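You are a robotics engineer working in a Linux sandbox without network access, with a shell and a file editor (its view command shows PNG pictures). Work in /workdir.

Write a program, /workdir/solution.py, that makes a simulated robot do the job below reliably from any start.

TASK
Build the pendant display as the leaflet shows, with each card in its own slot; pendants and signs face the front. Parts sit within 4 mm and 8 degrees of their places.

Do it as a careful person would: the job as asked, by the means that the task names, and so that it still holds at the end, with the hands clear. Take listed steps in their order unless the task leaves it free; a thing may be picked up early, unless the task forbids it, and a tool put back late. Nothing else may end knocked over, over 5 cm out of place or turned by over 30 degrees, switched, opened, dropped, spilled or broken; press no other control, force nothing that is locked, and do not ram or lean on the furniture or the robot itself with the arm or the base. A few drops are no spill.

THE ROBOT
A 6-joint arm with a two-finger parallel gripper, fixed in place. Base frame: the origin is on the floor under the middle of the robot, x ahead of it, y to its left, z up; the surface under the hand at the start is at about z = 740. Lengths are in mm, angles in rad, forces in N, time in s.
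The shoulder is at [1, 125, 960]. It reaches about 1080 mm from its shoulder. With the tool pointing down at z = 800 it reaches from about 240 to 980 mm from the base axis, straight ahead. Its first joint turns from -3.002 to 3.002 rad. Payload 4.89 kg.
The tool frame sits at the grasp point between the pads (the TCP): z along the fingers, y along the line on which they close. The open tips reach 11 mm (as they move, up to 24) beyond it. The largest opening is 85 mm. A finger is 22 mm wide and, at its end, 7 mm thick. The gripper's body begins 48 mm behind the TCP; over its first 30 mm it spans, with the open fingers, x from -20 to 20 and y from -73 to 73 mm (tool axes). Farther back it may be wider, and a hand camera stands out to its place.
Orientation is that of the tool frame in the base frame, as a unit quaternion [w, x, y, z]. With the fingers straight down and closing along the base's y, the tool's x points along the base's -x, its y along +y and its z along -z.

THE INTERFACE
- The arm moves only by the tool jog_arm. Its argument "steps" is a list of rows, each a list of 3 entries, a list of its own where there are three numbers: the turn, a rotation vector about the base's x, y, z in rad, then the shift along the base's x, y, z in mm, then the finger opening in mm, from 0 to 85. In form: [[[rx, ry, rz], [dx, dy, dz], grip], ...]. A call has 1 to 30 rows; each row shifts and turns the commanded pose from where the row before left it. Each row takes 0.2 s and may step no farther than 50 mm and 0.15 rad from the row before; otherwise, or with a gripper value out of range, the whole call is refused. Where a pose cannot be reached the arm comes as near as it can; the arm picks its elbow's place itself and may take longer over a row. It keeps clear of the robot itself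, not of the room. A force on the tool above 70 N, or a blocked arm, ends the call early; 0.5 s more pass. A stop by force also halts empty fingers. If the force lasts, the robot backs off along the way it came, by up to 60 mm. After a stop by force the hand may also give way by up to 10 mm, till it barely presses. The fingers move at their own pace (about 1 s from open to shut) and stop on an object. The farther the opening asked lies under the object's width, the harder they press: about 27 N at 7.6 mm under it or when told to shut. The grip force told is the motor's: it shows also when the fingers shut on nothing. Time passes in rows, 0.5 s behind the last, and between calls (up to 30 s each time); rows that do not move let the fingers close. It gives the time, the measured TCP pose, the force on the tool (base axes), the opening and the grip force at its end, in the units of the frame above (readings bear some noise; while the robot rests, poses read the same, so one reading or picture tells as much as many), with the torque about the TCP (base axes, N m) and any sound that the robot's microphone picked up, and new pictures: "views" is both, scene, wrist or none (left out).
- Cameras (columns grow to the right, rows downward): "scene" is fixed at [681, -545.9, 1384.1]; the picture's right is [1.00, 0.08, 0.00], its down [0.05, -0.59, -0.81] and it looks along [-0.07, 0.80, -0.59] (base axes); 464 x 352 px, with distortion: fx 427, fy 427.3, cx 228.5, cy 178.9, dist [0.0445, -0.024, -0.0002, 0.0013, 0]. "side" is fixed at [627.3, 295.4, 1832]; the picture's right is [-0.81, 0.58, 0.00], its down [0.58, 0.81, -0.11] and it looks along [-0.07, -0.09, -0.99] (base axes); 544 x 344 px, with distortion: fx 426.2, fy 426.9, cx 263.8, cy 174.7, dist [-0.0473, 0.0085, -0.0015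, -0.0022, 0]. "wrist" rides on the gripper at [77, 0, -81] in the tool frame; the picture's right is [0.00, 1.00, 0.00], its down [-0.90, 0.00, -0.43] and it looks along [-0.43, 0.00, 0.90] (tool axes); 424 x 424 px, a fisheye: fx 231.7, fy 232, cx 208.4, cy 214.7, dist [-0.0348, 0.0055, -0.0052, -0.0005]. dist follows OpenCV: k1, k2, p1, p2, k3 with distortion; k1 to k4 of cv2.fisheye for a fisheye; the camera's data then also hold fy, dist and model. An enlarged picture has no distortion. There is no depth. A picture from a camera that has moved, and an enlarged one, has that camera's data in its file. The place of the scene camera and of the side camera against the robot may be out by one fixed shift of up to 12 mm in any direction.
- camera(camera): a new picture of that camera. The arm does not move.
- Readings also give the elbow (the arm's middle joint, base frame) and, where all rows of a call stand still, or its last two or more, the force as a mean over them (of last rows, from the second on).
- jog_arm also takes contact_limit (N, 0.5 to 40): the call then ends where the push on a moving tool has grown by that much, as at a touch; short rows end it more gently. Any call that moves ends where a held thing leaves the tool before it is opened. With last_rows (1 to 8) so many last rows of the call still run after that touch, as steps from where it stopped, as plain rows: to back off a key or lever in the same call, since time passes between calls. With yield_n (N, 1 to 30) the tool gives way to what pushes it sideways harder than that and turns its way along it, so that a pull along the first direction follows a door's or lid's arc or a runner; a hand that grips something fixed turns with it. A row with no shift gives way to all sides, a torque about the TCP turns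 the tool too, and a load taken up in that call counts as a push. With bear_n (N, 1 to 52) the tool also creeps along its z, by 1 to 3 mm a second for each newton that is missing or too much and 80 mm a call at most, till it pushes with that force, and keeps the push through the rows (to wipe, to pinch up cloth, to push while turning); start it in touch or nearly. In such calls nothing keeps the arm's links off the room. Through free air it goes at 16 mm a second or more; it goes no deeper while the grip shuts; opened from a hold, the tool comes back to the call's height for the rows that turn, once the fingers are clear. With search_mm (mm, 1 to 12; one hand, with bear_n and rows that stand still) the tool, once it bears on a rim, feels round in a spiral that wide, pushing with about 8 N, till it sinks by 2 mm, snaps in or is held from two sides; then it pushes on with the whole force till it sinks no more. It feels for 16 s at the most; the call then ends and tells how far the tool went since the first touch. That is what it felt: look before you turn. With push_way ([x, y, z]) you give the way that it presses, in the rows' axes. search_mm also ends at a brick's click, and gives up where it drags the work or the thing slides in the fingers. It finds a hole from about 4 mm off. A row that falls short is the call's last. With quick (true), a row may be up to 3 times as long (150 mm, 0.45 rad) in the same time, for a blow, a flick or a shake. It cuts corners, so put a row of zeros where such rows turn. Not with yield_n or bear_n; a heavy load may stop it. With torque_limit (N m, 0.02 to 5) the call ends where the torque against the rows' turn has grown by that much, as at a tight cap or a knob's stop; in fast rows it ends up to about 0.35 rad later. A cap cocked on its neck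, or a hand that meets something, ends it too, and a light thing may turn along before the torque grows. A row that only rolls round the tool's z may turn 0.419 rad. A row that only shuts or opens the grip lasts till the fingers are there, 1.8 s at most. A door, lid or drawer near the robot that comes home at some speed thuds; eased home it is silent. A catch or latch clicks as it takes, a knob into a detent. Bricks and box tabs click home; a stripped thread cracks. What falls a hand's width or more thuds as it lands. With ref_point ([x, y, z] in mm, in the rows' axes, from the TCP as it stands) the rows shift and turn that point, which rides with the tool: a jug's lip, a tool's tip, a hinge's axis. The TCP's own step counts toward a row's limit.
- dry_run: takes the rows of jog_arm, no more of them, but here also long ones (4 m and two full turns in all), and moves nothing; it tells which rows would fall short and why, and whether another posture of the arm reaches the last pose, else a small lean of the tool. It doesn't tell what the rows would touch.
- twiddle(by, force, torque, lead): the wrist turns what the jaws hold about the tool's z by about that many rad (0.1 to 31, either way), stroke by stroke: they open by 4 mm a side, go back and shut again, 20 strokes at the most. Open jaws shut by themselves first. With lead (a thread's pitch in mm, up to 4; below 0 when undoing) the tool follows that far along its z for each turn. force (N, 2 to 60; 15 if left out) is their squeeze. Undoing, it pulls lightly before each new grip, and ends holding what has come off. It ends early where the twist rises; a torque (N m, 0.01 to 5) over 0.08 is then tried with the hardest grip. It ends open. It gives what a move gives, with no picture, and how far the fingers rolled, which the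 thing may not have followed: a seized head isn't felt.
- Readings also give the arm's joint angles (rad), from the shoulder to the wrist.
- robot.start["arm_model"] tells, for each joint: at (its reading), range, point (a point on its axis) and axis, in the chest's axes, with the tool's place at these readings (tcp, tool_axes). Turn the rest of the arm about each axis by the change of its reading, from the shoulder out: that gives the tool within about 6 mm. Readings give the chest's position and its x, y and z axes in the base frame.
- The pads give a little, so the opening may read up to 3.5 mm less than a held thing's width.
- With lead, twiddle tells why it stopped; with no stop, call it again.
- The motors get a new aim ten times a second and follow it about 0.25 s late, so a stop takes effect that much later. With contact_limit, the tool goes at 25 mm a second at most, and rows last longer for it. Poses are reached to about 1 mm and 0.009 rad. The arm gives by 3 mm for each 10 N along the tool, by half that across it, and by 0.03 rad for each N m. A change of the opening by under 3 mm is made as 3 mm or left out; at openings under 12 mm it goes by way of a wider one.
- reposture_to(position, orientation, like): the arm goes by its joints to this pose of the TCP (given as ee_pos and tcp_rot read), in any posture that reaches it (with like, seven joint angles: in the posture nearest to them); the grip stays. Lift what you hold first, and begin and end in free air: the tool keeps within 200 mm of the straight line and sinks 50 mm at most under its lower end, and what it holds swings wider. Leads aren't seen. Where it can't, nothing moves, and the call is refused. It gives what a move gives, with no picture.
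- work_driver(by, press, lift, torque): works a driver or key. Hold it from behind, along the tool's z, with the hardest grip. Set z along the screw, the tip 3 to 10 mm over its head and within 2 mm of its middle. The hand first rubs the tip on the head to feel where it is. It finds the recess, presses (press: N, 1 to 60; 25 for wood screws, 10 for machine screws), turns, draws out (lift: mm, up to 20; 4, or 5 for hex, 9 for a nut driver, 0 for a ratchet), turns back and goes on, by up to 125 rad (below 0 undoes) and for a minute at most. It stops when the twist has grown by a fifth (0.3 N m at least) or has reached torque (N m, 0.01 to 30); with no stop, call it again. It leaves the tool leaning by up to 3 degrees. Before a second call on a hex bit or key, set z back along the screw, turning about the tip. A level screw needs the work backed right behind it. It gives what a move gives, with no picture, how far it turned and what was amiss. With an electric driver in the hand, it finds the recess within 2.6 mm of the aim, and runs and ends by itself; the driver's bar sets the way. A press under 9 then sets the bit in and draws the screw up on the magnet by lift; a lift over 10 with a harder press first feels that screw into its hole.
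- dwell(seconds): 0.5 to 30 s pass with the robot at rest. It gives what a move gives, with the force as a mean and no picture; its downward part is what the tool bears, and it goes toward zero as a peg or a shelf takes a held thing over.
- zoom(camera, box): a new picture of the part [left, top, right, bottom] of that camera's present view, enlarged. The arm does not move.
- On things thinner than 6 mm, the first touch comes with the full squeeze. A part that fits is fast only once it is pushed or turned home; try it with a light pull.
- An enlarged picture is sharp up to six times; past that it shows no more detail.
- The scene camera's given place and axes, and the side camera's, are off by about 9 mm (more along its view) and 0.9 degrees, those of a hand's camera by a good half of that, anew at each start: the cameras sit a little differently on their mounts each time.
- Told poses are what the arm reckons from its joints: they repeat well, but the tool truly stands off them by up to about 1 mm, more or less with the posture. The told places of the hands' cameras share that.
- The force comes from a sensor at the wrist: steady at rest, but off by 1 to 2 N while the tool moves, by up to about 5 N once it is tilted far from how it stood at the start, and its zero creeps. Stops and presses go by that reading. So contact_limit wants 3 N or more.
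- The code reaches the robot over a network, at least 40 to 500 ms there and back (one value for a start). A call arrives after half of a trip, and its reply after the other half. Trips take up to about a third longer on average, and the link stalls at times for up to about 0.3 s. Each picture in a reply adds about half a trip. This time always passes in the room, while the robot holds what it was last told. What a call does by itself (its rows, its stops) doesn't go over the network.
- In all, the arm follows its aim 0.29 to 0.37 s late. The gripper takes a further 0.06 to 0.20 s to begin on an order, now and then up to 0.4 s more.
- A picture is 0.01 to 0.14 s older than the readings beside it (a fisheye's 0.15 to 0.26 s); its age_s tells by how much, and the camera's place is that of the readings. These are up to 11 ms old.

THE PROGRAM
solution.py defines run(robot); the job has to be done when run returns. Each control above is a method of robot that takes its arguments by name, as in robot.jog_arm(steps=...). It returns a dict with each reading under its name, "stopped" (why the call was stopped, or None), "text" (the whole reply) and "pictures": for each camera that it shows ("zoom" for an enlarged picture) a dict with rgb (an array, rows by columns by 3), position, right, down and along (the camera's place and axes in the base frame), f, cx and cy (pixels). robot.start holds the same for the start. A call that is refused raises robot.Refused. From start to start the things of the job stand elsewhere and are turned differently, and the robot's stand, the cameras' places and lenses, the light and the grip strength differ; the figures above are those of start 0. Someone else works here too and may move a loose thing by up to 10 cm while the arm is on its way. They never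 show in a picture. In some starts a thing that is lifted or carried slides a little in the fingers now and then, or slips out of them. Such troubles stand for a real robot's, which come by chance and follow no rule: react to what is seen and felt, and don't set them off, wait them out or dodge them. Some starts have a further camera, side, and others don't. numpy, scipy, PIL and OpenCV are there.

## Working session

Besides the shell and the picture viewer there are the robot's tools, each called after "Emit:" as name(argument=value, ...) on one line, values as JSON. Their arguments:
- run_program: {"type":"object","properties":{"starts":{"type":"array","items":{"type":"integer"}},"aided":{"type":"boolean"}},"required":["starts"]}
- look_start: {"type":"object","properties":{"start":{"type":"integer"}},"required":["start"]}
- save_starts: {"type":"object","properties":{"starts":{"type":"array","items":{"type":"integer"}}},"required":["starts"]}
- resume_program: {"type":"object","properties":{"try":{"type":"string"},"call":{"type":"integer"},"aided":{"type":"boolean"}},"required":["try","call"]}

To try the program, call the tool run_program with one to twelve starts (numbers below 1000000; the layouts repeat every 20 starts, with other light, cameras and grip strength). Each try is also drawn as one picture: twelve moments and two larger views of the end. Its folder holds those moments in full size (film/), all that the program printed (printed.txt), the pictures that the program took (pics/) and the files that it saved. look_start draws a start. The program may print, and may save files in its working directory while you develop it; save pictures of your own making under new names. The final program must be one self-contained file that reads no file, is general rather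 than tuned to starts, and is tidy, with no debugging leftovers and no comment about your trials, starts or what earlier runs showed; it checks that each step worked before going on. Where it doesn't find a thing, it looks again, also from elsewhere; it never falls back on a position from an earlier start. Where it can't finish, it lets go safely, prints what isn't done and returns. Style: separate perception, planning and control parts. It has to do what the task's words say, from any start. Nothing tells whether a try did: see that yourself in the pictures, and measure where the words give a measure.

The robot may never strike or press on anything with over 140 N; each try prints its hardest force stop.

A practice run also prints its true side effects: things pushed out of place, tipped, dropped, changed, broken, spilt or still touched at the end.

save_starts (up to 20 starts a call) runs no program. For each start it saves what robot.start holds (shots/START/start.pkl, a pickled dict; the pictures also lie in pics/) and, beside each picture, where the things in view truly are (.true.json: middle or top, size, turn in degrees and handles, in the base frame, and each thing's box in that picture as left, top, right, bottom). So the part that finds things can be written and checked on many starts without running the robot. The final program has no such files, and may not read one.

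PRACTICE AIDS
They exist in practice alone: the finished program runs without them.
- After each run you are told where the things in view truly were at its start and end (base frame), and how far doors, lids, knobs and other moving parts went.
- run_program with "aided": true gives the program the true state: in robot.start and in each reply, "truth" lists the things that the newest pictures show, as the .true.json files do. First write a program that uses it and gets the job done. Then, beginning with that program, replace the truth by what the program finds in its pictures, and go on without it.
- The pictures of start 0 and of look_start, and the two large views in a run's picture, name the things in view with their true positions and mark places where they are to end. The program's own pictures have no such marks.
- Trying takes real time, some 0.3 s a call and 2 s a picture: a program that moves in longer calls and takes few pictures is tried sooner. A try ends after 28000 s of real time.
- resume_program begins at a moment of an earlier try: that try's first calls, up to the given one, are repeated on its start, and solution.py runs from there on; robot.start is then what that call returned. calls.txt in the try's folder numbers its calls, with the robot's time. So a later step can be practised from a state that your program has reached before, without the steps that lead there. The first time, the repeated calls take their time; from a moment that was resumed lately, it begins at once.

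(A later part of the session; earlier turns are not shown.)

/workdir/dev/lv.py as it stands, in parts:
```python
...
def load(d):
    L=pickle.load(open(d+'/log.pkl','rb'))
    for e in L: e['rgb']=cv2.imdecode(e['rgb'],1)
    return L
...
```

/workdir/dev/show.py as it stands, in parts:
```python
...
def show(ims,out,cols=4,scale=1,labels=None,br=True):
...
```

```bash
cd /workdir; cat src/60_job.py dev/hooks.py dev/x1.py dev/x3.py dev/lv.py dev/load.py dev/drops.py dev/truth.py
```

```text
# ======================================================================
# The job
# ======================================================================

ENTRY = 9.0         # how far over its seat's rim a part is lined up
PROBES = [(0, 0), (0, -4.5), (0, 0), (-1.5, 0), (1.5, 0), (0, 1.3), (0, -1.3), (-3, 0), (3, 0), (-1.5, 1.3), (1.5, -1.3),
          (1.5, 1.3), (-1.5, -1.3), (-4.5, 0), (4.5, 0), (-6, 0), (6, 0)]


class Builder:
    def __init__(self, robot):
        self.arm, self.world = Arm(robot), World()
        self.held = self.grasp = self.taken = None
        scene = robot.start["pictures"]["scene"]
        origin, sight = np.array(scene["position"]), np.array(scene["along"])
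        self.centre = origin + sight * (TABLE_HEIGHT - origin[2]) / sight[2]
        self.outward = np.arctan2(self.centre[1], self.centre[0])

    # ---- moving and looking

    def route_to(self, goal, floor=25.0):
        arm, moving = self.arm, hand_boxes(max(self.arm.grip, self.arm.opening))
        if self.held:
            moving = np.concatenate([moving, inverse(self.grasp) @ self.held.shape.boxes])
        return plan_route(arm.chain, arm.joints, arm.aim, goal, moving, self.world.obstacles([self.held], floor))

    def travel(self, goals, floor=25.0):
        """Goes to the first of the poses that there is a free way to."""
        for goal in goals:
            route = self.route_to(goal, floor)
            if route:
                stop = self.arm.follow(route)
                if stop:
                    raise Trouble(f"the arm was stopped on its way ({stop})")
                return
        raise Trouble("no free way for the arm")

    def look_at(self, target, direction, slant, distance, floor=25.0, low=0):
        self.travel([gaze(target, direction + turn, (slant + more) * DEG, distance, low * DEG)
                     for turn in (0, -0.4, 0.4, -0.8, 0.8) for more in (0, 12, -12)], floor)

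    def look(self, points):
        """Pictures of these points from where the hand is."""
        view = self.arm.close_up(points)
        pixels = view.project(points)
        return [view] + ([self.arm.photo()] if ((pixels < -20) | (pixels > view.size + 20)).any() else [])

    # ---- finding everything

    def overview(self):
        world, views = self.world, []
        sideways = np.array([-np.sin(self.outward), np.cos(self.outward), 0])
        for offset in (300, 0, -300):
            self.look_at(self.centre + offset * sideways, self.outward, 25, 470, floor=280)
            views.append(self.arm.photo())
        top = TopView(views, self.centre, 600)
        for name, shape, clues in (("base", BASE, BASE_CLUES), ("rack", RACK, RACK_CLUES), ("tray", TRAY, TRAY_CLUES)):
            score, frame = top.find(clues, world.table, HALF_TURN)[0]
            note(name, score)  # dev
            setattr(world, name, Body(name, shape, frame))
        return views

    def survey(self):
        arm, world = self.arm, self.world
        wide = self.overview()
        base, close = world.base, []
        outward = np.arctan2(base.middle[1], base.middle[0])
        for turn, slant in ((-95, 12), (95, 20), (0, 42)):
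            self.look_at(base.middle, outward + turn * DEG, slant, 370, floor=190)
            close.append(arm.close_up(base.corners))
        wide.append(arm.photo())
        arm.mount = calibrate(close, base)
        world.table = base.pose[2, 3]
        note("mount", twist(arm.mount), [round(support([v], base, ()), 2) for v in close])  # dev
        for view in wide:
            view.mount = arm.mount
        top = TopView(wide, self.centre, 600)
        score, frame = top.find(LEAFLET_CLUES, world.table, FULL_TURN)[0]
        world.leaflet = Body("leaflet", LEAFLET, frame @ LEAFLET_LEAN)
        note("leaflet", score, twist(frame))  # dev
        for board, clues in ((world.tray, TRAY_CLUES), (world.rack, RACK_CLUES)):
            board.pose = top.find(clues, world.table, HALF_TURN)[0][1]
        self.look_at(world.tray.middle, np.arctan2(*world.tray.middle[1::-1]), 10, 360, floor=190)
        wide.append(arm.photo())
        self.read_tray(wide)
        top = TopView(wide, self.centre, 600)
        world.parts += find_rails(wide + close, top, world.bodies(), world.table, 3)
        self.read_rack(wide)
        self.calibrate_closely(close)

    def read_tray(self, views):
        world, tray = self.world, self.world.tray
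        locate(views, tray, world.bodies(), 7)
        fits = []
        for turn in (0, np.pi):
            frame = tray.pose @ spin(z=turn)
            parts = [Body("side", SIDE, frame @ shift(x, -52, 4)) for x in (-76, 76)]
            parts.append(Body("header", HEADER, frame @ level((0, -103, 4), np.pi)))
            fits.append(([locate(views, part, [tray] + parts, 4) for part in parts], frame, parts))
        scores, tray.pose, parts = max(fits, key=lambda fit: sum(fit[0]))
        note("tray parts", np.round([fit[0] for fit in fits], 2).tolist())  # dev
        world.parts += parts

    def read_rack(self, views):
        world, rack = self.world, self.world.rack
        locate(views, rack, world.bodies(), 7)
        fits = []
        for turn in (0, np.pi):
            frame = rack.pose @ spin(z=turn)
            parts = [Body("card", CARD, frame @ shift(x, y, 4)) for x, y in RACK_SLOTS]
            parts.append(Body("nameplate", NAMEPLATE, frame @ shift(0, -110.5, 17)))
            fits.append((np.mean([locate(views, part, [rack] + parts) for part in parts]), frame, parts))
        score, rack.pose, parts = max(fits, key=lambda fit: fit[0])
        world.parts += parts
        self.look_at(apply(rack.pose, (0, 16, 35)), heading(rack.pose) + np.pi / 2, 38, 330)
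        front = self.arm.close_up(apply(rack.pose, spots((-105, 105), (-120, 110), 50)))
        scores = [locate([front] + views, part, world.bodies()) for part in parts]
        doubts = name_cards(front, parts[:-1], views[1].table_colour * front.table_colour[1] / views[1].table_colour[1])
        note("rack", [round(fit[0], 2) for fit in fits], np.round(scores, 2), doubts)  # dev

    def calibrate_closely(self, views):
        """Looks at one spot of the base from as near as the work is done, from all sides."""
        arm, world, base = self.arm, self.world, self.world.base
        others = boxes_of(world.bodies([base]))
        x = max((-1, 1), key=lambda x: clearance(base.pose @ box((60 * x, 145 * x), 85, (20, 150))[None], others, 200))
        spot = apply(base.pose, (95 * x, -45, BOARD))
        for turn in np.arange(4) * np.pi / 2:
            goals = [tool_pose(spot + z * UP, heading(base.pose) + turn) for z in (75, 100, 130)]
            goals = [g for g in goals if clearance(g @ hand_boxes(85), world.obstacles()) > 15 and self.route_to(g)]
            if goals:
                self.travel(goals)
                views.append(arm.close_up(spot + CORNERS * (60, 60, 0)))
        arm.mount = adjust_mount(views, arm.mount, base, world.bodies())
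        note("mount", twist(arm.mount), [round(support([v], base, world.bodies()), 2) for v in views])  # dev
        for body in world.bodies([base]):
            body.pose = shift(z=base.pose[2, 3] - world.table) @ body.pose
        world.table = base.pose[2, 3]

    # ---- handling one part

    def pick(self, part, goals):
        arm, world = self.arm, self.world
        plan = plan_grasp(arm.chain, world, part, goals)
        if plan is None:
            raise Trouble(f"no room to grip the {part.name}")
        grasp, goal = plan
        width = grip_width(part.at(plumb(part)))
        arm.grip = width + SPARE
        rise = part.corners[:, 2].max() + HOVER - (plumb(part) @ grasp)[2, 3] + 10
        self.travel([shift(z=rise) @ plumb(part) @ grasp])
        for reach in (6, 0):
            before = part.pose
            fit = self.measure_loose(part, reach)
            note("pick", part.name, round(fit, 2), twist(inverse(before) @ part.pose))  # dev
            if fit < 0.35:
                raise Trouble(f"the {part.name} is not where it was")
            if arm.feel_to(plumb(part) @ grasp, 4.0, 6):
                raise Trouble(f"the fingers met something at the {part.name}")
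        arm.set_grip(0)
        note("grip", arm.reading["opening"], arm.force)  # dev
        if abs(arm.reading["opening"] - width + 1.5) > 3.5:
            raise Trouble(f"the {part.name} is not between the fingers")
        self.held, arm.held_width = part, width
        self.grasp = self.taken = grasp
        if arm.feel_to(shift(z=22) @ arm.tool, 2.0, 15):
            raise Trouble(f"the {part.name} did not come free")
        return goal

    def measure_display(self, views, reach):
        """Fits the base with the sides and rails on it as one body, and gives its support."""
        world = self.world
        members = [world.base] + [part for part in world.built if part.shape in (SIDE, RAIL)]
        group, scene = joined(members), world.bodies(members)
        if reach:
            search(views, group, scene, resting(group, reach, 0, 0, 0.04), 1.0)
        refine(views, {group: resting(group, 2.0, 0.5, 1e-5, 0.02)}, scene)
        move = group.pose @ inverse(world.base.pose)
        fit = support(views, group, scene)
        note("display", round(fit, 2), twist(inverse(world.base.pose) @ group.pose))  # dev
        for body in [world.base] + world.built:
            body.pose = move @ body.pose
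        return fit

    def measure_loose(self, part, reach):
        world = self.world
        if part.shape is not CARD:
            return locate(self.look(part.corners), part, world.bodies(), reach)
        views = self.look(part.middle + CORNERS * (45, 45, 30))
        rack = world.rack
        cards = [card for card in world.loose if card.shape is CARD]
        before = rack.pose
        if reach:
            search(views, rack, world.bodies(), resting(rack, reach, 0, 0, 0.02), 1.0)
        refine(views, {rack: resting(rack, 2, 0.3, 1e-5, 0.01)}, world.bodies())
        note("rack", round(support(views, rack, world.bodies()), 2), twist(inverse(before) @ rack.pose))  # dev
        for card in cards:
            card.pose = rack.pose @ inverse(before) @ card.pose
        slot = min((rack.pose @ shift(x, y, 4) for x, y in RACK_SLOTS), key=part.distance_to)
        part.pose = slot @ CARD_LEAN
        refine(views, {part: (0.1, 0.3, 0.1, 0.01, 0.002, 0.005)}, world.bodies())
        fit = support(views, part, world.bodies())
        part.pose = slot
        return fit

    def measure_held(self, views):
        part, tool = self.held, self.arm.tool
        part.pose = tool @ inverse(self.taken)
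        freedom = {CARD: (0.05, 0.3, 0.05, 0.002, 0.001, 0.003), NAMEPLATE: (0.3, 0.3, 0.1, 0.002, 0.002, 0.003),
                   SIDE: (0.5, 0.3, 0.3, 0.002, 0.003, 0.003)}.get(part.shape, (2, 0.4, 1, 0.004, 0.02, 0.004))
        if part.shape is RAIL:
            search(views, part, self.world.bodies(), np.array([4, 0, 7, 0, 0.05, 0]), 1.0)
        refine(views, {part: freedom}, self.world.bodies())
        fit = support(views, part, self.world.bodies())
        note("held", round(fit, 2), twist(self.taken @ inverse(tool) @ part.pose))  # dev
        self.grasp = inverse(part.pose) @ tool

    def align(self, seat):
        """Brings the held part over its seat, seeing both in the same pictures."""
        arm, world, part = self.arm, self.world, self.held
        entry = seat.handover(world.base) @ shift(z=seat.depth + ENTRY)
        top = max(body.corners[:, 2].max() for body in [world.base] + world.built)
        self.travel([shift(z=max(top + 20 - entry[2, 3], 12)) @ entry @ self.grasp])
        for attempt in range(4):
            part.pose = arm.tool @ inverse(self.grasp)
            views = self.look(np.r_[part.corners, seat.pose(world.base)[:3, 3] + CORNERS * (40, 40, 10)])
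            if self.measure_display(views, 0 if attempt else 5) < 0.4:
                raise Trouble("the display is not where it was")
            self.measure_held(views)
            entry = seat.handover(world.base) @ shift(z=seat.depth + ENTRY)
            miss = np.abs((part.corners - part.at(entry).corners)[part.shape.corners[:, 2] < 1, :2]).max()
            note("miss", round(miss, 2), twist(inverse(entry) @ part.pose))  # dev
            if attempt and miss < 0.9:
                break
            if attempt:
                arm.aim = stepped(arm.aim, 0.6 * step_between(arm.aim, arm.tool))
            if arm.feel_to(entry @ self.grasp, 4.0, 6):
                raise Trouble(f"the {part.name} met something over its seat")

    def insert(self, seat):
        """Lowers the part into its seat. Where it lands on the rim, it is lifted and tried a little aside."""
        arm, part = self.arm, self.held
        goal, start, rim = seat.handover(self.world.base), arm.aim, seat.depth
        for x, y in PROBES:
            above = shift(*goal[:3, :3] @ (x, y, 0)) @ start
            arm.follow(line(arm.aim, shift(*goal[:3, 2] * ((start - arm.aim)[:3, 3] @ goal[:3, 2])) @ arm.aim, 8) + [above])
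            stop = arm.feel_to(shift(*goal[:3, 2] * -(ENTRY + seat.depth + 5)) @ above, 1.4, 6)
            part.pose = arm.tool @ inverse(self.grasp)
            height = (inverse(goal) @ part.pose)[2, 3]
            note("down", (x, y), bool(stop), twist(inverse(goal) @ part.pose), arm.force)  # dev
            if height < rim - min(4.5, 0.6 * seat.depth):
                return
            rim = max(rim, height)
        raise Trouble(f"the {part.name} does not go into its seat")

    def release(self):
        arm = self.arm
        arm.set_grip(arm.held_width + SPARE)
        self.held, arm.held_width = None, 0.0
        arm.follow(line(arm.aim, arm.aim @ shift(z=-HOVER), 8))

    def fill(self, seat):
        world = self.world
        part = next(part for part in world.loose if part.name == seat.kind)
        frame = seat.handover(world.base)
        goals = [(0, frame)] + ([(0, frame @ spin(z=np.pi))] if part.shape is RAIL else [])
        if self.pick(part, goals) is not frame:
            self.grasp = self.taken = spin(z=np.pi) @ self.grasp
        self.align(seat)
        self.insert(seat)
        self.release()
        part.pose = seat.pose(world.base) @ (CARD_LEAN if part.shape is CARD else np.eye(4))
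        views = self.look(np.r_[part.corners, part.middle + CORNERS * (40, 40, 10)])
        refine(views, {part: resting(part, 0.4, 0.3, 0.01, 0.005) + (part.shape in (HEADER, NAMEPLATE)) * np.array([0, 0, 0, 0.04, 0, 0])}, world.bodies())
        fit = support(views, part, world.bodies())
        note("SEATED", seat.name, round(fit, 2), twist(inverse(seat.pose(world.base)) @ part.pose))  # dev
        seat.part = part


def run(robot):
    builder = Builder(robot)
    builder.survey()
    for seat in ORDER(builder.world.seats):
        builder.fill(seat)


# ---------------------------------------------------------------- dev hooks
import pickle, traceback
np.set_printoptions(precision=3, suppress=True, linewidth=200)
NOTES, LOG, CALLS = [], [], [0]
ORDER = lambda seats: seats


def note(*a):
    NOTES.append("[%d|%d] " % (CALLS[0], len(LOG) - 1) + " ".join(str(x) for x in a).replace("np.float64", "").replace("np.float32", ""))


_run, _Builder = run, Builder


class Spy:
    def __init__(self, robot):
        self.robot, self.start, self.Refused, self.builder, self.last = robot, robot.start, robot.Refused, None, {}

    def __getattr__(self, name):
        def call(**k):
            r = getattr(self.robot, name)(**k)
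            CALLS[0] += 1
            for p in r["pictures"].values():
                b = self.builder
                bodies = [(x.name, [n for n, s in globals().items() if s is x.shape][0], x.pose.copy()) for x in b.world.bodies()]
                LOG.append(dict(p, rgb=cv2.imencode(".png", p["rgb"])[1], call=CALLS[0], mount=b.arm.mount, opening=b.arm.opening,
                                bodies=bodies, held=b.held.name if b.held else None, grasp=b.grasp, truth=r.get("truth")))
            if name == "jog_arm":
                self.text = r["text"]
                if "heard" in r["text"]:
                    note("TEXT", [l for l in r["text"].split("\n") if "sound" in l or "heard" in l])
            return r
        return call


def run(robot):
    spy = Spy(robot)
    global Builder

    class Builder(_Builder):
        def __init__(self, robot):
            super().__init__(robot)
            spy.builder = self
    try:
        _run(spy)
    except BaseException as e:
        note("CRASH", traceback.format_exc()[-900:])
        print("CRASH", repr(e))
    open("notes.txt", "w").write("\n".join(NOTES) + "\n")
    pickle.dump(LOG, open("log.pkl", "wb"))
def _run(robot):
    b=Builder(robot); b.survey()
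    for seat in b.world.seats:
        try: b.fill(seat)
        except Trouble as t:
            note("TROUBLE",seat.name,t,"tool",twist(b.arm.tool)); print("TROUBLE",seat.name,str(t)[:90])
            if not isinstance(t,Slip):
                b.arm.photo(); robot.camera(camera="scene"); break
            part=b.held; b.held=None; b.arm.held_width=0; b.arm.set_grip(60); b.arm.photo(); robot.camera(camera="scene")
            b.world.parts.remove(part)
            b.look_at(b.arm.tool[:3,3]*[1,1,0]+[0,0,750],np.arctan2(*b.arm.tool[1::-1,3]),15,380,floor=200); b.arm.photo()
            if 'card' not in seat.name and 'name' not in seat.name: break
    b.arm.follow(line(b.arm.aim,shift(z=100)@b.arm.aim))
    b.look_at(b.world.base.middle+[0,0,60],heading(b.world.base.pose)+np.pi/2,50,330,floor=200); b.arm.close_up(apply(b.world.base.pose,CORNERS*(145,85,90)+(0,0,90)))
def _run(robot):
    b=Builder(robot); b.survey(); w=b.world; arm=b.arm
    rng=np.random.default_rng(int(abs(robot.start["ee_pos"][0])*10))
    S=w.seats
    for seat in [S[17],S[5],S[10],S[15],S[0],S[1],S[2],S[3],S[18]]:
        try:
            part=next(p for p in w.loose if p.name==seat.kind)
            goal=seat.frame.copy(); goal=w.base.pose@goal
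            b.pick(part,[(0,shift(z=60)@goal)])
            route=b.route_to(shift(z=70)@goal@b.grasp,floor=50)
            n=max(int(rng.uniform(0.3,0.95)*len(route)),1)
            rows,last=[],arm.aim
            for i,f in enumerate(route[:n]):
                st=step_between(last,f); rows.append([st[3:].tolist(),st[:3].tolist(),0.0 if i<n-2 else 70.0]); last=f
            rows=rows[-30:]+[]
            arm.reading=robot.jog_arm(steps=rows); arm.aim=arm.tool; b.held=None; arm.held_width=0; arm.set_grip(85)
            w.parts.remove(part); at=arm.tool@inverse(b.grasp); mid=apply(at,part.shape.middle)
            note("DROP",part.name,list(twist(at).round(4)))
            mid[2]=w.table+15; out=np.arctan2(mid[1],mid[0])
            for turn,slant in ((-100,22),(0,0),(0,35),(100,22)):
                b.look_at(mid,out+turn*DEG,slant,330,floor=170,low=14); arm.photo()
            note("DROPVIEWS")
        except Trouble as t:
            note("TROUBLE",seat.name,t); print("TROUBLE",seat.name,str(t)[:60])
            if b.held: w.parts.remove(b.held)
            b.held=None; arm.held_width=0; arm.set_grip(60); arm.follow(line(arm.aim,shift(z=100)@arm.aim))
# usage: lv.py rundir "indices" cols scale [o]  (o: overlay the bodies as logged with the NEXT picture, p: as logged with this one)
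exec(open('/workdir/dev/load.py').read())
def load(d):
    L=pickle.load(open(d+'/log.pkl','rb'))
    for e in L: e['rgb']=cv2.imdecode(e['rgb'],1)
    return L
def bodies(e): return [Body(n,globals()[s],p) for n,s,p in e['bodies']]
def vw(e): return View(e,e['mount'],e['opening'])
if __name__=='__main__' and len(sys.argv)>4:
    L=load(sys.argv[1]); idx=[i for i in eval(sys.argv[2]) if i<len(L)]; k=float(sys.argv[4]); ims=[]
    for i in idx:
        if len(sys.argv)>5:
            j=i
            if sys.argv[5]=='o':
                while j<len(L)-1 and L[j]['call']-L[i]['call']==j-i: j+=1
            ims.append(overlay(vw(L[i]),bodies(L[j]),k=k))
        else: ims.append(cv2.resize(bright(L[i]['rgb']),None,fx=k,fy=k,interpolation=cv2.INTER_CUBIC if k>1 else cv2.INTER_AREA))
    show([np.ascontiguousarray(i[::-1,::-1]) for i in ims],'/workdir/tmp/a.png',int(sys.argv[3]),1,idx,br=False)
import glob,pickle,sys
sys.path.insert(0,'/workdir/dev')
for _f in sorted(glob.glob('/workdir/src/*.py')): exec(compile(open(_f).read(),_f,'exec'))
from show import show, bright
np.set_printoptions(precision=3,suppress=True,linewidth=170)
def overlay(view,bodies,scene=(),k=2,match=True):
    im=cv2.resize(bright(view.rgb),None,fx=k,fy=k,interpolation=cv2.INTER_CUBIC)
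    for b in bodies:
        t=Trace(view,b,list(scene)+list(bodies))
        if not len(t.points): continue
        t.linearise(); t.match(0.3)
        for p,o,s,sp in zip(t.pixels,t.offsets,t.strength,t.spread):
            ok=abs(o)<sp and s>0.3
            cv2.circle(im,tuple(int(round(((c+0.5)*k-0.5)*16)) for c in p),18,(0,255,0) if ok else (255,0,255),-1,cv2.LINE_AA,4)
    return im
def rect(view,T,ax,ay,org,xr,yr,res,grid=10):
    xs=np.arange(xr[0],xr[1],res); ys=np.arange(yr[1],yr[0],-res)
    P=np.array(org)+xs[None,:,None]*np.array(ax)+ys[:,None,None]*np.array(ay)
    uv=view.project(apply(T,P)).astype(np.float32)
    im=cv2.remap(bright(view.rgb),uv[...,0],uv[...,1],cv2.INTER_CUBIC)
    if grid:
        for x in range(int(np.ceil(xr[0]/grid))*grid,int(xr[1]),grid):
            c=min(int(round((x-xr[0])/res)),len(xs)-1); im[::4,c]=(0,0,255); cv2.putText(im,str(x),(c+2,10),0,0.35,(0,0,255),1)
        for y in range(int(np.ceil(yr[0]/grid))*grid,int(yr[1]),grid):
            c=min(int(round((yr[1]-y)/res)),len(ys)-1); im[c,::4]=(0,0,255); cv2.putText(im,str(y),(2,c-2),0,0.35,(0,0,255),1)
    return im
exec(open('/workdir/dev/truth.py').read())
import time,json
def truth(k):
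    T=[]
    for f in glob.glob('/workdir/shots/%s/pics/*.true.json'%(int(k)%20)):
        j=json.load(open(f)); j=j if isinstance(j,list) else j.get('things',j)
        T+=[t for t in j if t['centre'] not in [u['centre'] for u in T]]
    return truth_bodies(T)
exec(open('/workdir/dev/lv.py').read().split("if __name__")[0])
import re
def drops(d):
    L=load(d); out=[]
    for l in open(d+'/notes.txt'):
        m=re.match(r'\[(\d+)\|(\d+)\] DROP (.*?) \[(.*)\]',l)
        if m:
            i=int(m[2])+1; t=eval('['+m[4]+']')
            out.append(dict(name=m[3],at=pose(t[:3],t[3:]),L=L[i:i+4],run=d,i=i))
    return out

def truth_bodies(T):
    """dev only: bodies from the truth list"""
    out=[]
    for t in T:
        c=np.array(t['centre']); n=t['name']; yaw=t['yaw']*DEG
        sh={'display base':BASE,'stepped side':SIDE,'slotted rail':RAIL,'header sign':HEADER,'brass nameplate':NAMEPLATE}.get(n,CARD if 'card' in n else None)
        if sh is None: continue
        if sh is SIDE: yaw+=np.pi/2
        f=level(c,yaw)@spin(x=(np.pi/2 if t['tilt']>60 else 0))@shift(*-sh.middle)
        out.append(Body(n,sh,f))
    return out
```

View /workdir/start0/pics/000_scene.png

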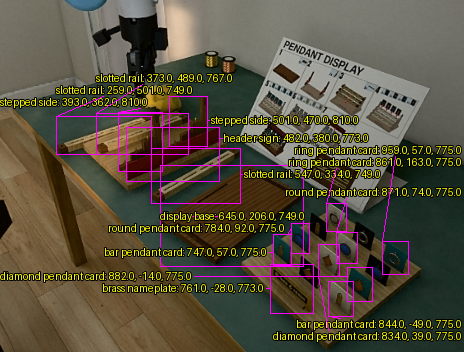

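```bash
cd /workdir; ls runs/011_start11 runs/011_start11/film; cat runs/011_start11/printed.txt | head; tail -30 runs/011_start11/notes.txt; cat dev/show.py; cat tmp/t23.py; du -sh runs; df -h /workdir | tail -1
```

```text
runs/011_start11:
calls.txt
film
film.png
log.pkl
notes.txt
pics
printed.txt
solution.py

runs/011_start11/film:
00_0s.png
01_27s.png
02_76s.png
03_120s.png
04_156s.png
05_193s.png
06_246s.png
07_313s.png
08_392s.png
09_545s.png
10_684s.png
11_806s.png
[351|132] SEATED white diamond card 0.43 [ 0.088  0.68   0.01   0.061 -0.001 -0.002]
[353|133] pick nameplate 0.92 [ 0.469 -0.469  0.147 -0.031 -0.     0.004]
[355|134] pick nameplate 0.9 [-0.259  0.112  0.159  0.001 -0.001 -0.   ]
[357|134] grip 2.8 [-0.5  0.4  0.9]
[360|135] display 0.84 [-0.552  0.235 -0.287  0.    -0.    -0.002]
[360|135] held 0.84 [ 0.048  0.096  0.017 -0.     0.    -0.001]
[360|135] miss 0.71 [  0.531  20.867 133.297  -0.006   0.002   0.004]
[363|136] display 0.81 [ 0.022  0.012  0.191  0.     0.    -0.001]
[363|136] held 0.85 [ 0.042  0.065  0.019 -0.     0.     0.001]
[363|136] miss 0.81 [ 0.755 -0.165 -1.184 -0.007  0.002  0.007]
[365|136] STOP stopped in row 14: the force on the tool changed by as muc [0.2 0.8 0.5]
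[365|136] down (0, 0) True [ 0.549 -0.085 -2.295 -0.008  0.     0.004] [0.2 0.8 0.5]
[368|137] SEATED nameplate 0.46 [-0.402  0.222 -0.009 -0.011 -0.008 -0.001]
[371|138] pick header 0.87 [-2.    -0.003 -0.035  0.    -0.     0.004]
[374|140] pick header 0.81 [ 0.037  0.512  0.088  0.018  0.    -0.005]
[376|140] grip 3.9 [-0.6  0.9  0.4]
[381|142] display 0.83 [ 0.778 -0.113 -0.03  -0.     0.     0.003]
[381|142] held 0.86 [ 0.423 -0.044 -0.244  0.    -0.008 -0.001]
[381|142] miss 0.29 [ 0.098  0.043 13.643 -0.004 -0.008 -0.002]
[384|144] display 0.8 [-0.379 -0.07   0.09  -0.     0.     0.   ]
[384|144] held 0.88 [ 0.429 -0.09  -0.325  0.    -0.011 -0.001]
[384|144] miss 1.18 [ 0.307 -0.991  0.266 -0.01  -0.005 -0.002]
[387|146] display 0.81 [0.288 0.155 0.11  0.    0.    0.001]
[387|146] held 0.86 [ 0.388  0.116 -0.209 -0.001 -0.006  0.001]
[387|146] miss 1.96 [0.606 1.125 0.317 0.003 0.003 0.008]
[390|148] display 0.81 [-0.065 -0.077 -0.223 -0.     0.    -0.   ]
[390|148] held 0.86 [ 0.367  0.007 -0.219 -0.    -0.007  0.   ]
[390|148] miss 0.2 [-0.04  -0.02   0.303  0.003  0.003 -0.002]
[392|148] down (0, 0) False [-0.094  0.336 -5.197  0.003  0.003 -0.002] [ 0.3  0.6 -0.2]
[396|150] SEATED header 0.84 [ 0.004  0.015 -0.058 -0.001 -0.005 -0.001]
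import sys,pickle,cv2,numpy as np
def bright(im):
    im=im.astype(np.float32)/255; p=np.percentile(im,99.5)
    return (np.clip(im/p,0,1)**0.75*255).astype(np.uint8)
def show(ims,out,cols=4,scale=1,labels=None,br=True):
    o=[]
    for k,i in enumerate(ims):
        i=np.ascontiguousarray((bright(i) if br else i)[:,:,::-1])
        if scale!=1: i=cv2.resize(i,None,fx=scale,fy=scale,interpolation=cv2.INTER_CUBIC if scale>1 else cv2.INTER_AREA)
        if labels: cv2.putText(i,str(labels[k]),(4,16),0,0.55,(0,255,255),1)
        o.append(i)
    h=max(i.shape[0] for i in o); w=max(i.shape[1] for i in o); cols=min(cols,len(o))
    M=np.zeros(((len(o)+cols-1)//cols*h,cols*w,3),np.uint8)
    for k,i in enumerate(o): M[k//cols*h:k//cols*h+i.shape[0],k%cols*w:k%cols*w+i.shape[1]]=i
    cv2.imwrite(out,M)
if __name__=='__main__':
    L=pickle.load(open(sys.argv[1],'rb')); idx=eval(sys.argv[2]); 
    idx=[i for i in idx if i<len(L)]
    show([L[i]['rgb'] for i in idx],sys.argv[3],int(sys.argv[4]),float(sys.argv[5]),[f"{i} {L[i].get('tag','')}" for i in idx])
exec(open('/workdir/dev/drops.py').read())
ims=[];lab=[]
for k in eval(sys.argv[1]):
    extra=[]
    for D in drops(f'runs/012_start{k}'):
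        views=[vw(e) for e in D['L']]; scene=bodies(D['L'][0])+extra; table=scene[0].pose[2,3]
        sh={'side':SIDE,'rail':RAIL,'header':HEADER,'nameplate':NAMEPLATE}.get(D['name'],CARD)
        t0=time.time(); part=Body(D['name'],sh,D['at']); H=Hunt(views,part,scene,table,50); found=H.run(); dt=time.time()-t0
        fits=[]
        for sc,g in found[:6]:
            refine(views,{g:(2,2,2,0.05,0.05,0.05)},scene); fits.append((sc,support(views,g,scene),clearance(g.boxes,boxes_of(scene)),g))
        sc,su,cl,g=max(fits,key=lambda f:f[0]+f[1])
        T=[t for e in D['L'] for t in e['truth'] or []]; t=min(T,key=lambda t:np.linalg.norm(t['centre']-g.middle))
        print(k,D['i'],D['name'],'%.0fs'%dt,' '.join('%.2f/%.2f'%f[:2] for f in fits[:4]),'cl %.1f'%cl,t['name'][:9],(t['centre']-g.middle).round(),t['tilt'],round(np.arccos(g.pose[2,2])/DEG))
        extra.append(g)
        if (k,D['i'])==(17,21): extra.pop()
        if np.abs(t['centre']-g.middle).max()<3 and su>0.6: continue
        v=views[1]; c=np.clip(v.project(g.middle).astype(int),90,334); sl=lambda im,k:im[int(k*(c[1]-90)):int(k*(c[1]-90))+int(180*k),int(k*(c[0]-90)):int(k*(c[0]-90))+int(180*k)]
        col=np.clip(128+H.clues[1][1]*160,0,255).astype(np.uint8)
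        ims+=[sl(overlay(v,[g],scene,k=1.5),1.5),cv2.resize(np.dstack([sl(col,1)]*3),(270,270))]; lab+=[f"{k}.{D['i']}",'']
show(ims,'tmp/a.png',6,1,lab,br=False)
931M	runs
/dev/vda        252G  2.4G   79G   3% /
```

```bash
cd /workdir; cat > tmp/t25.py <<'E'
exec(open('/workdir/dev/lv.py').read().split("if __name__")[0])
import json,os
for d in sorted(glob.glob('runs/0*')):
    if not os.path.exists(d+'/log.pkl'): continue
    k=int(d.split('start')[1])%20
    try: L=pickle.load(open(d+'/log.pkl','rb'))
    except Exception as e: continue
    T0=[]
    for f in glob.glob('/workdir/shots/%d/pics/*.true.json'%k):
        j=json.load(open(f)); T0+=j if isinstance(j,list) else j.get('things',j)
    out={}
    for i,e in enumerate(L[:14]):
        for t in (e.get('truth') or []):
            c=[np.linalg.norm(np.subtract(t['centre'],u['centre'])) for u in T0 if u['name']==t['name']]
            if c and min(c)>4 and 'card' not in t['name']: out.setdefault(t['name'],(i,round(min(c))))
    b=[np.linalg.norm(np.subtract(t['centre'],u['centre'])) for e in L for t in (e.get('truth') or []) for u in T0[:40] if t['name']==u['name']=='display base']
    print(d,len(L),out,round(max(b)) if b else None)
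E
python3 tmp/t25.py
cat > tmp/t26.py <<'E'
exec(open('/workdir/dev/load.py').read())
ims=[cv2.imread(glob.glob(f'/workdir/shots/{k}/pics/*scene.png')[0])[:,:,::-1] for k in range(20)]
show(ims,'tmp/a.png',5,0.8,list(range(20)))
E
python3 tmp/t26.py
```

```text
runs/003_start12 38 {} None
runs/004_start12 17 {} None
runs/005_start0 9 {} None
runs/005_start1 9 {} None
runs/006_start10 9 {} 0
runs/006_start13 9 {} 0
runs/006_start15 9 {} 0
runs/006_start2 9 {} 0
runs/006_start3 9 {} 0
runs/006_start8 9 {} 0
runs/007_start1 30 {} 0
runs/008_start4 88 {} 1
runs/009_start4 26 {} 0
runs/010_start3 139 {} 85
runs/010_start4 135 {} 0
runs/010_start5 123 {} 1
runs/010_start6 128 {} 0
runs/010_start7 120 {} 1
runs/010_start9 128 {} 0
runs/011_start11 152 {} 0
runs/011_start12 39 {} 0
runs/011_start4 133 {} 0
runs/011_start7 143 {} 0
runs/012_start17 69 {} 0
runs/012_start18 62 {} 118
runs/012_start19 69 {} 0
```

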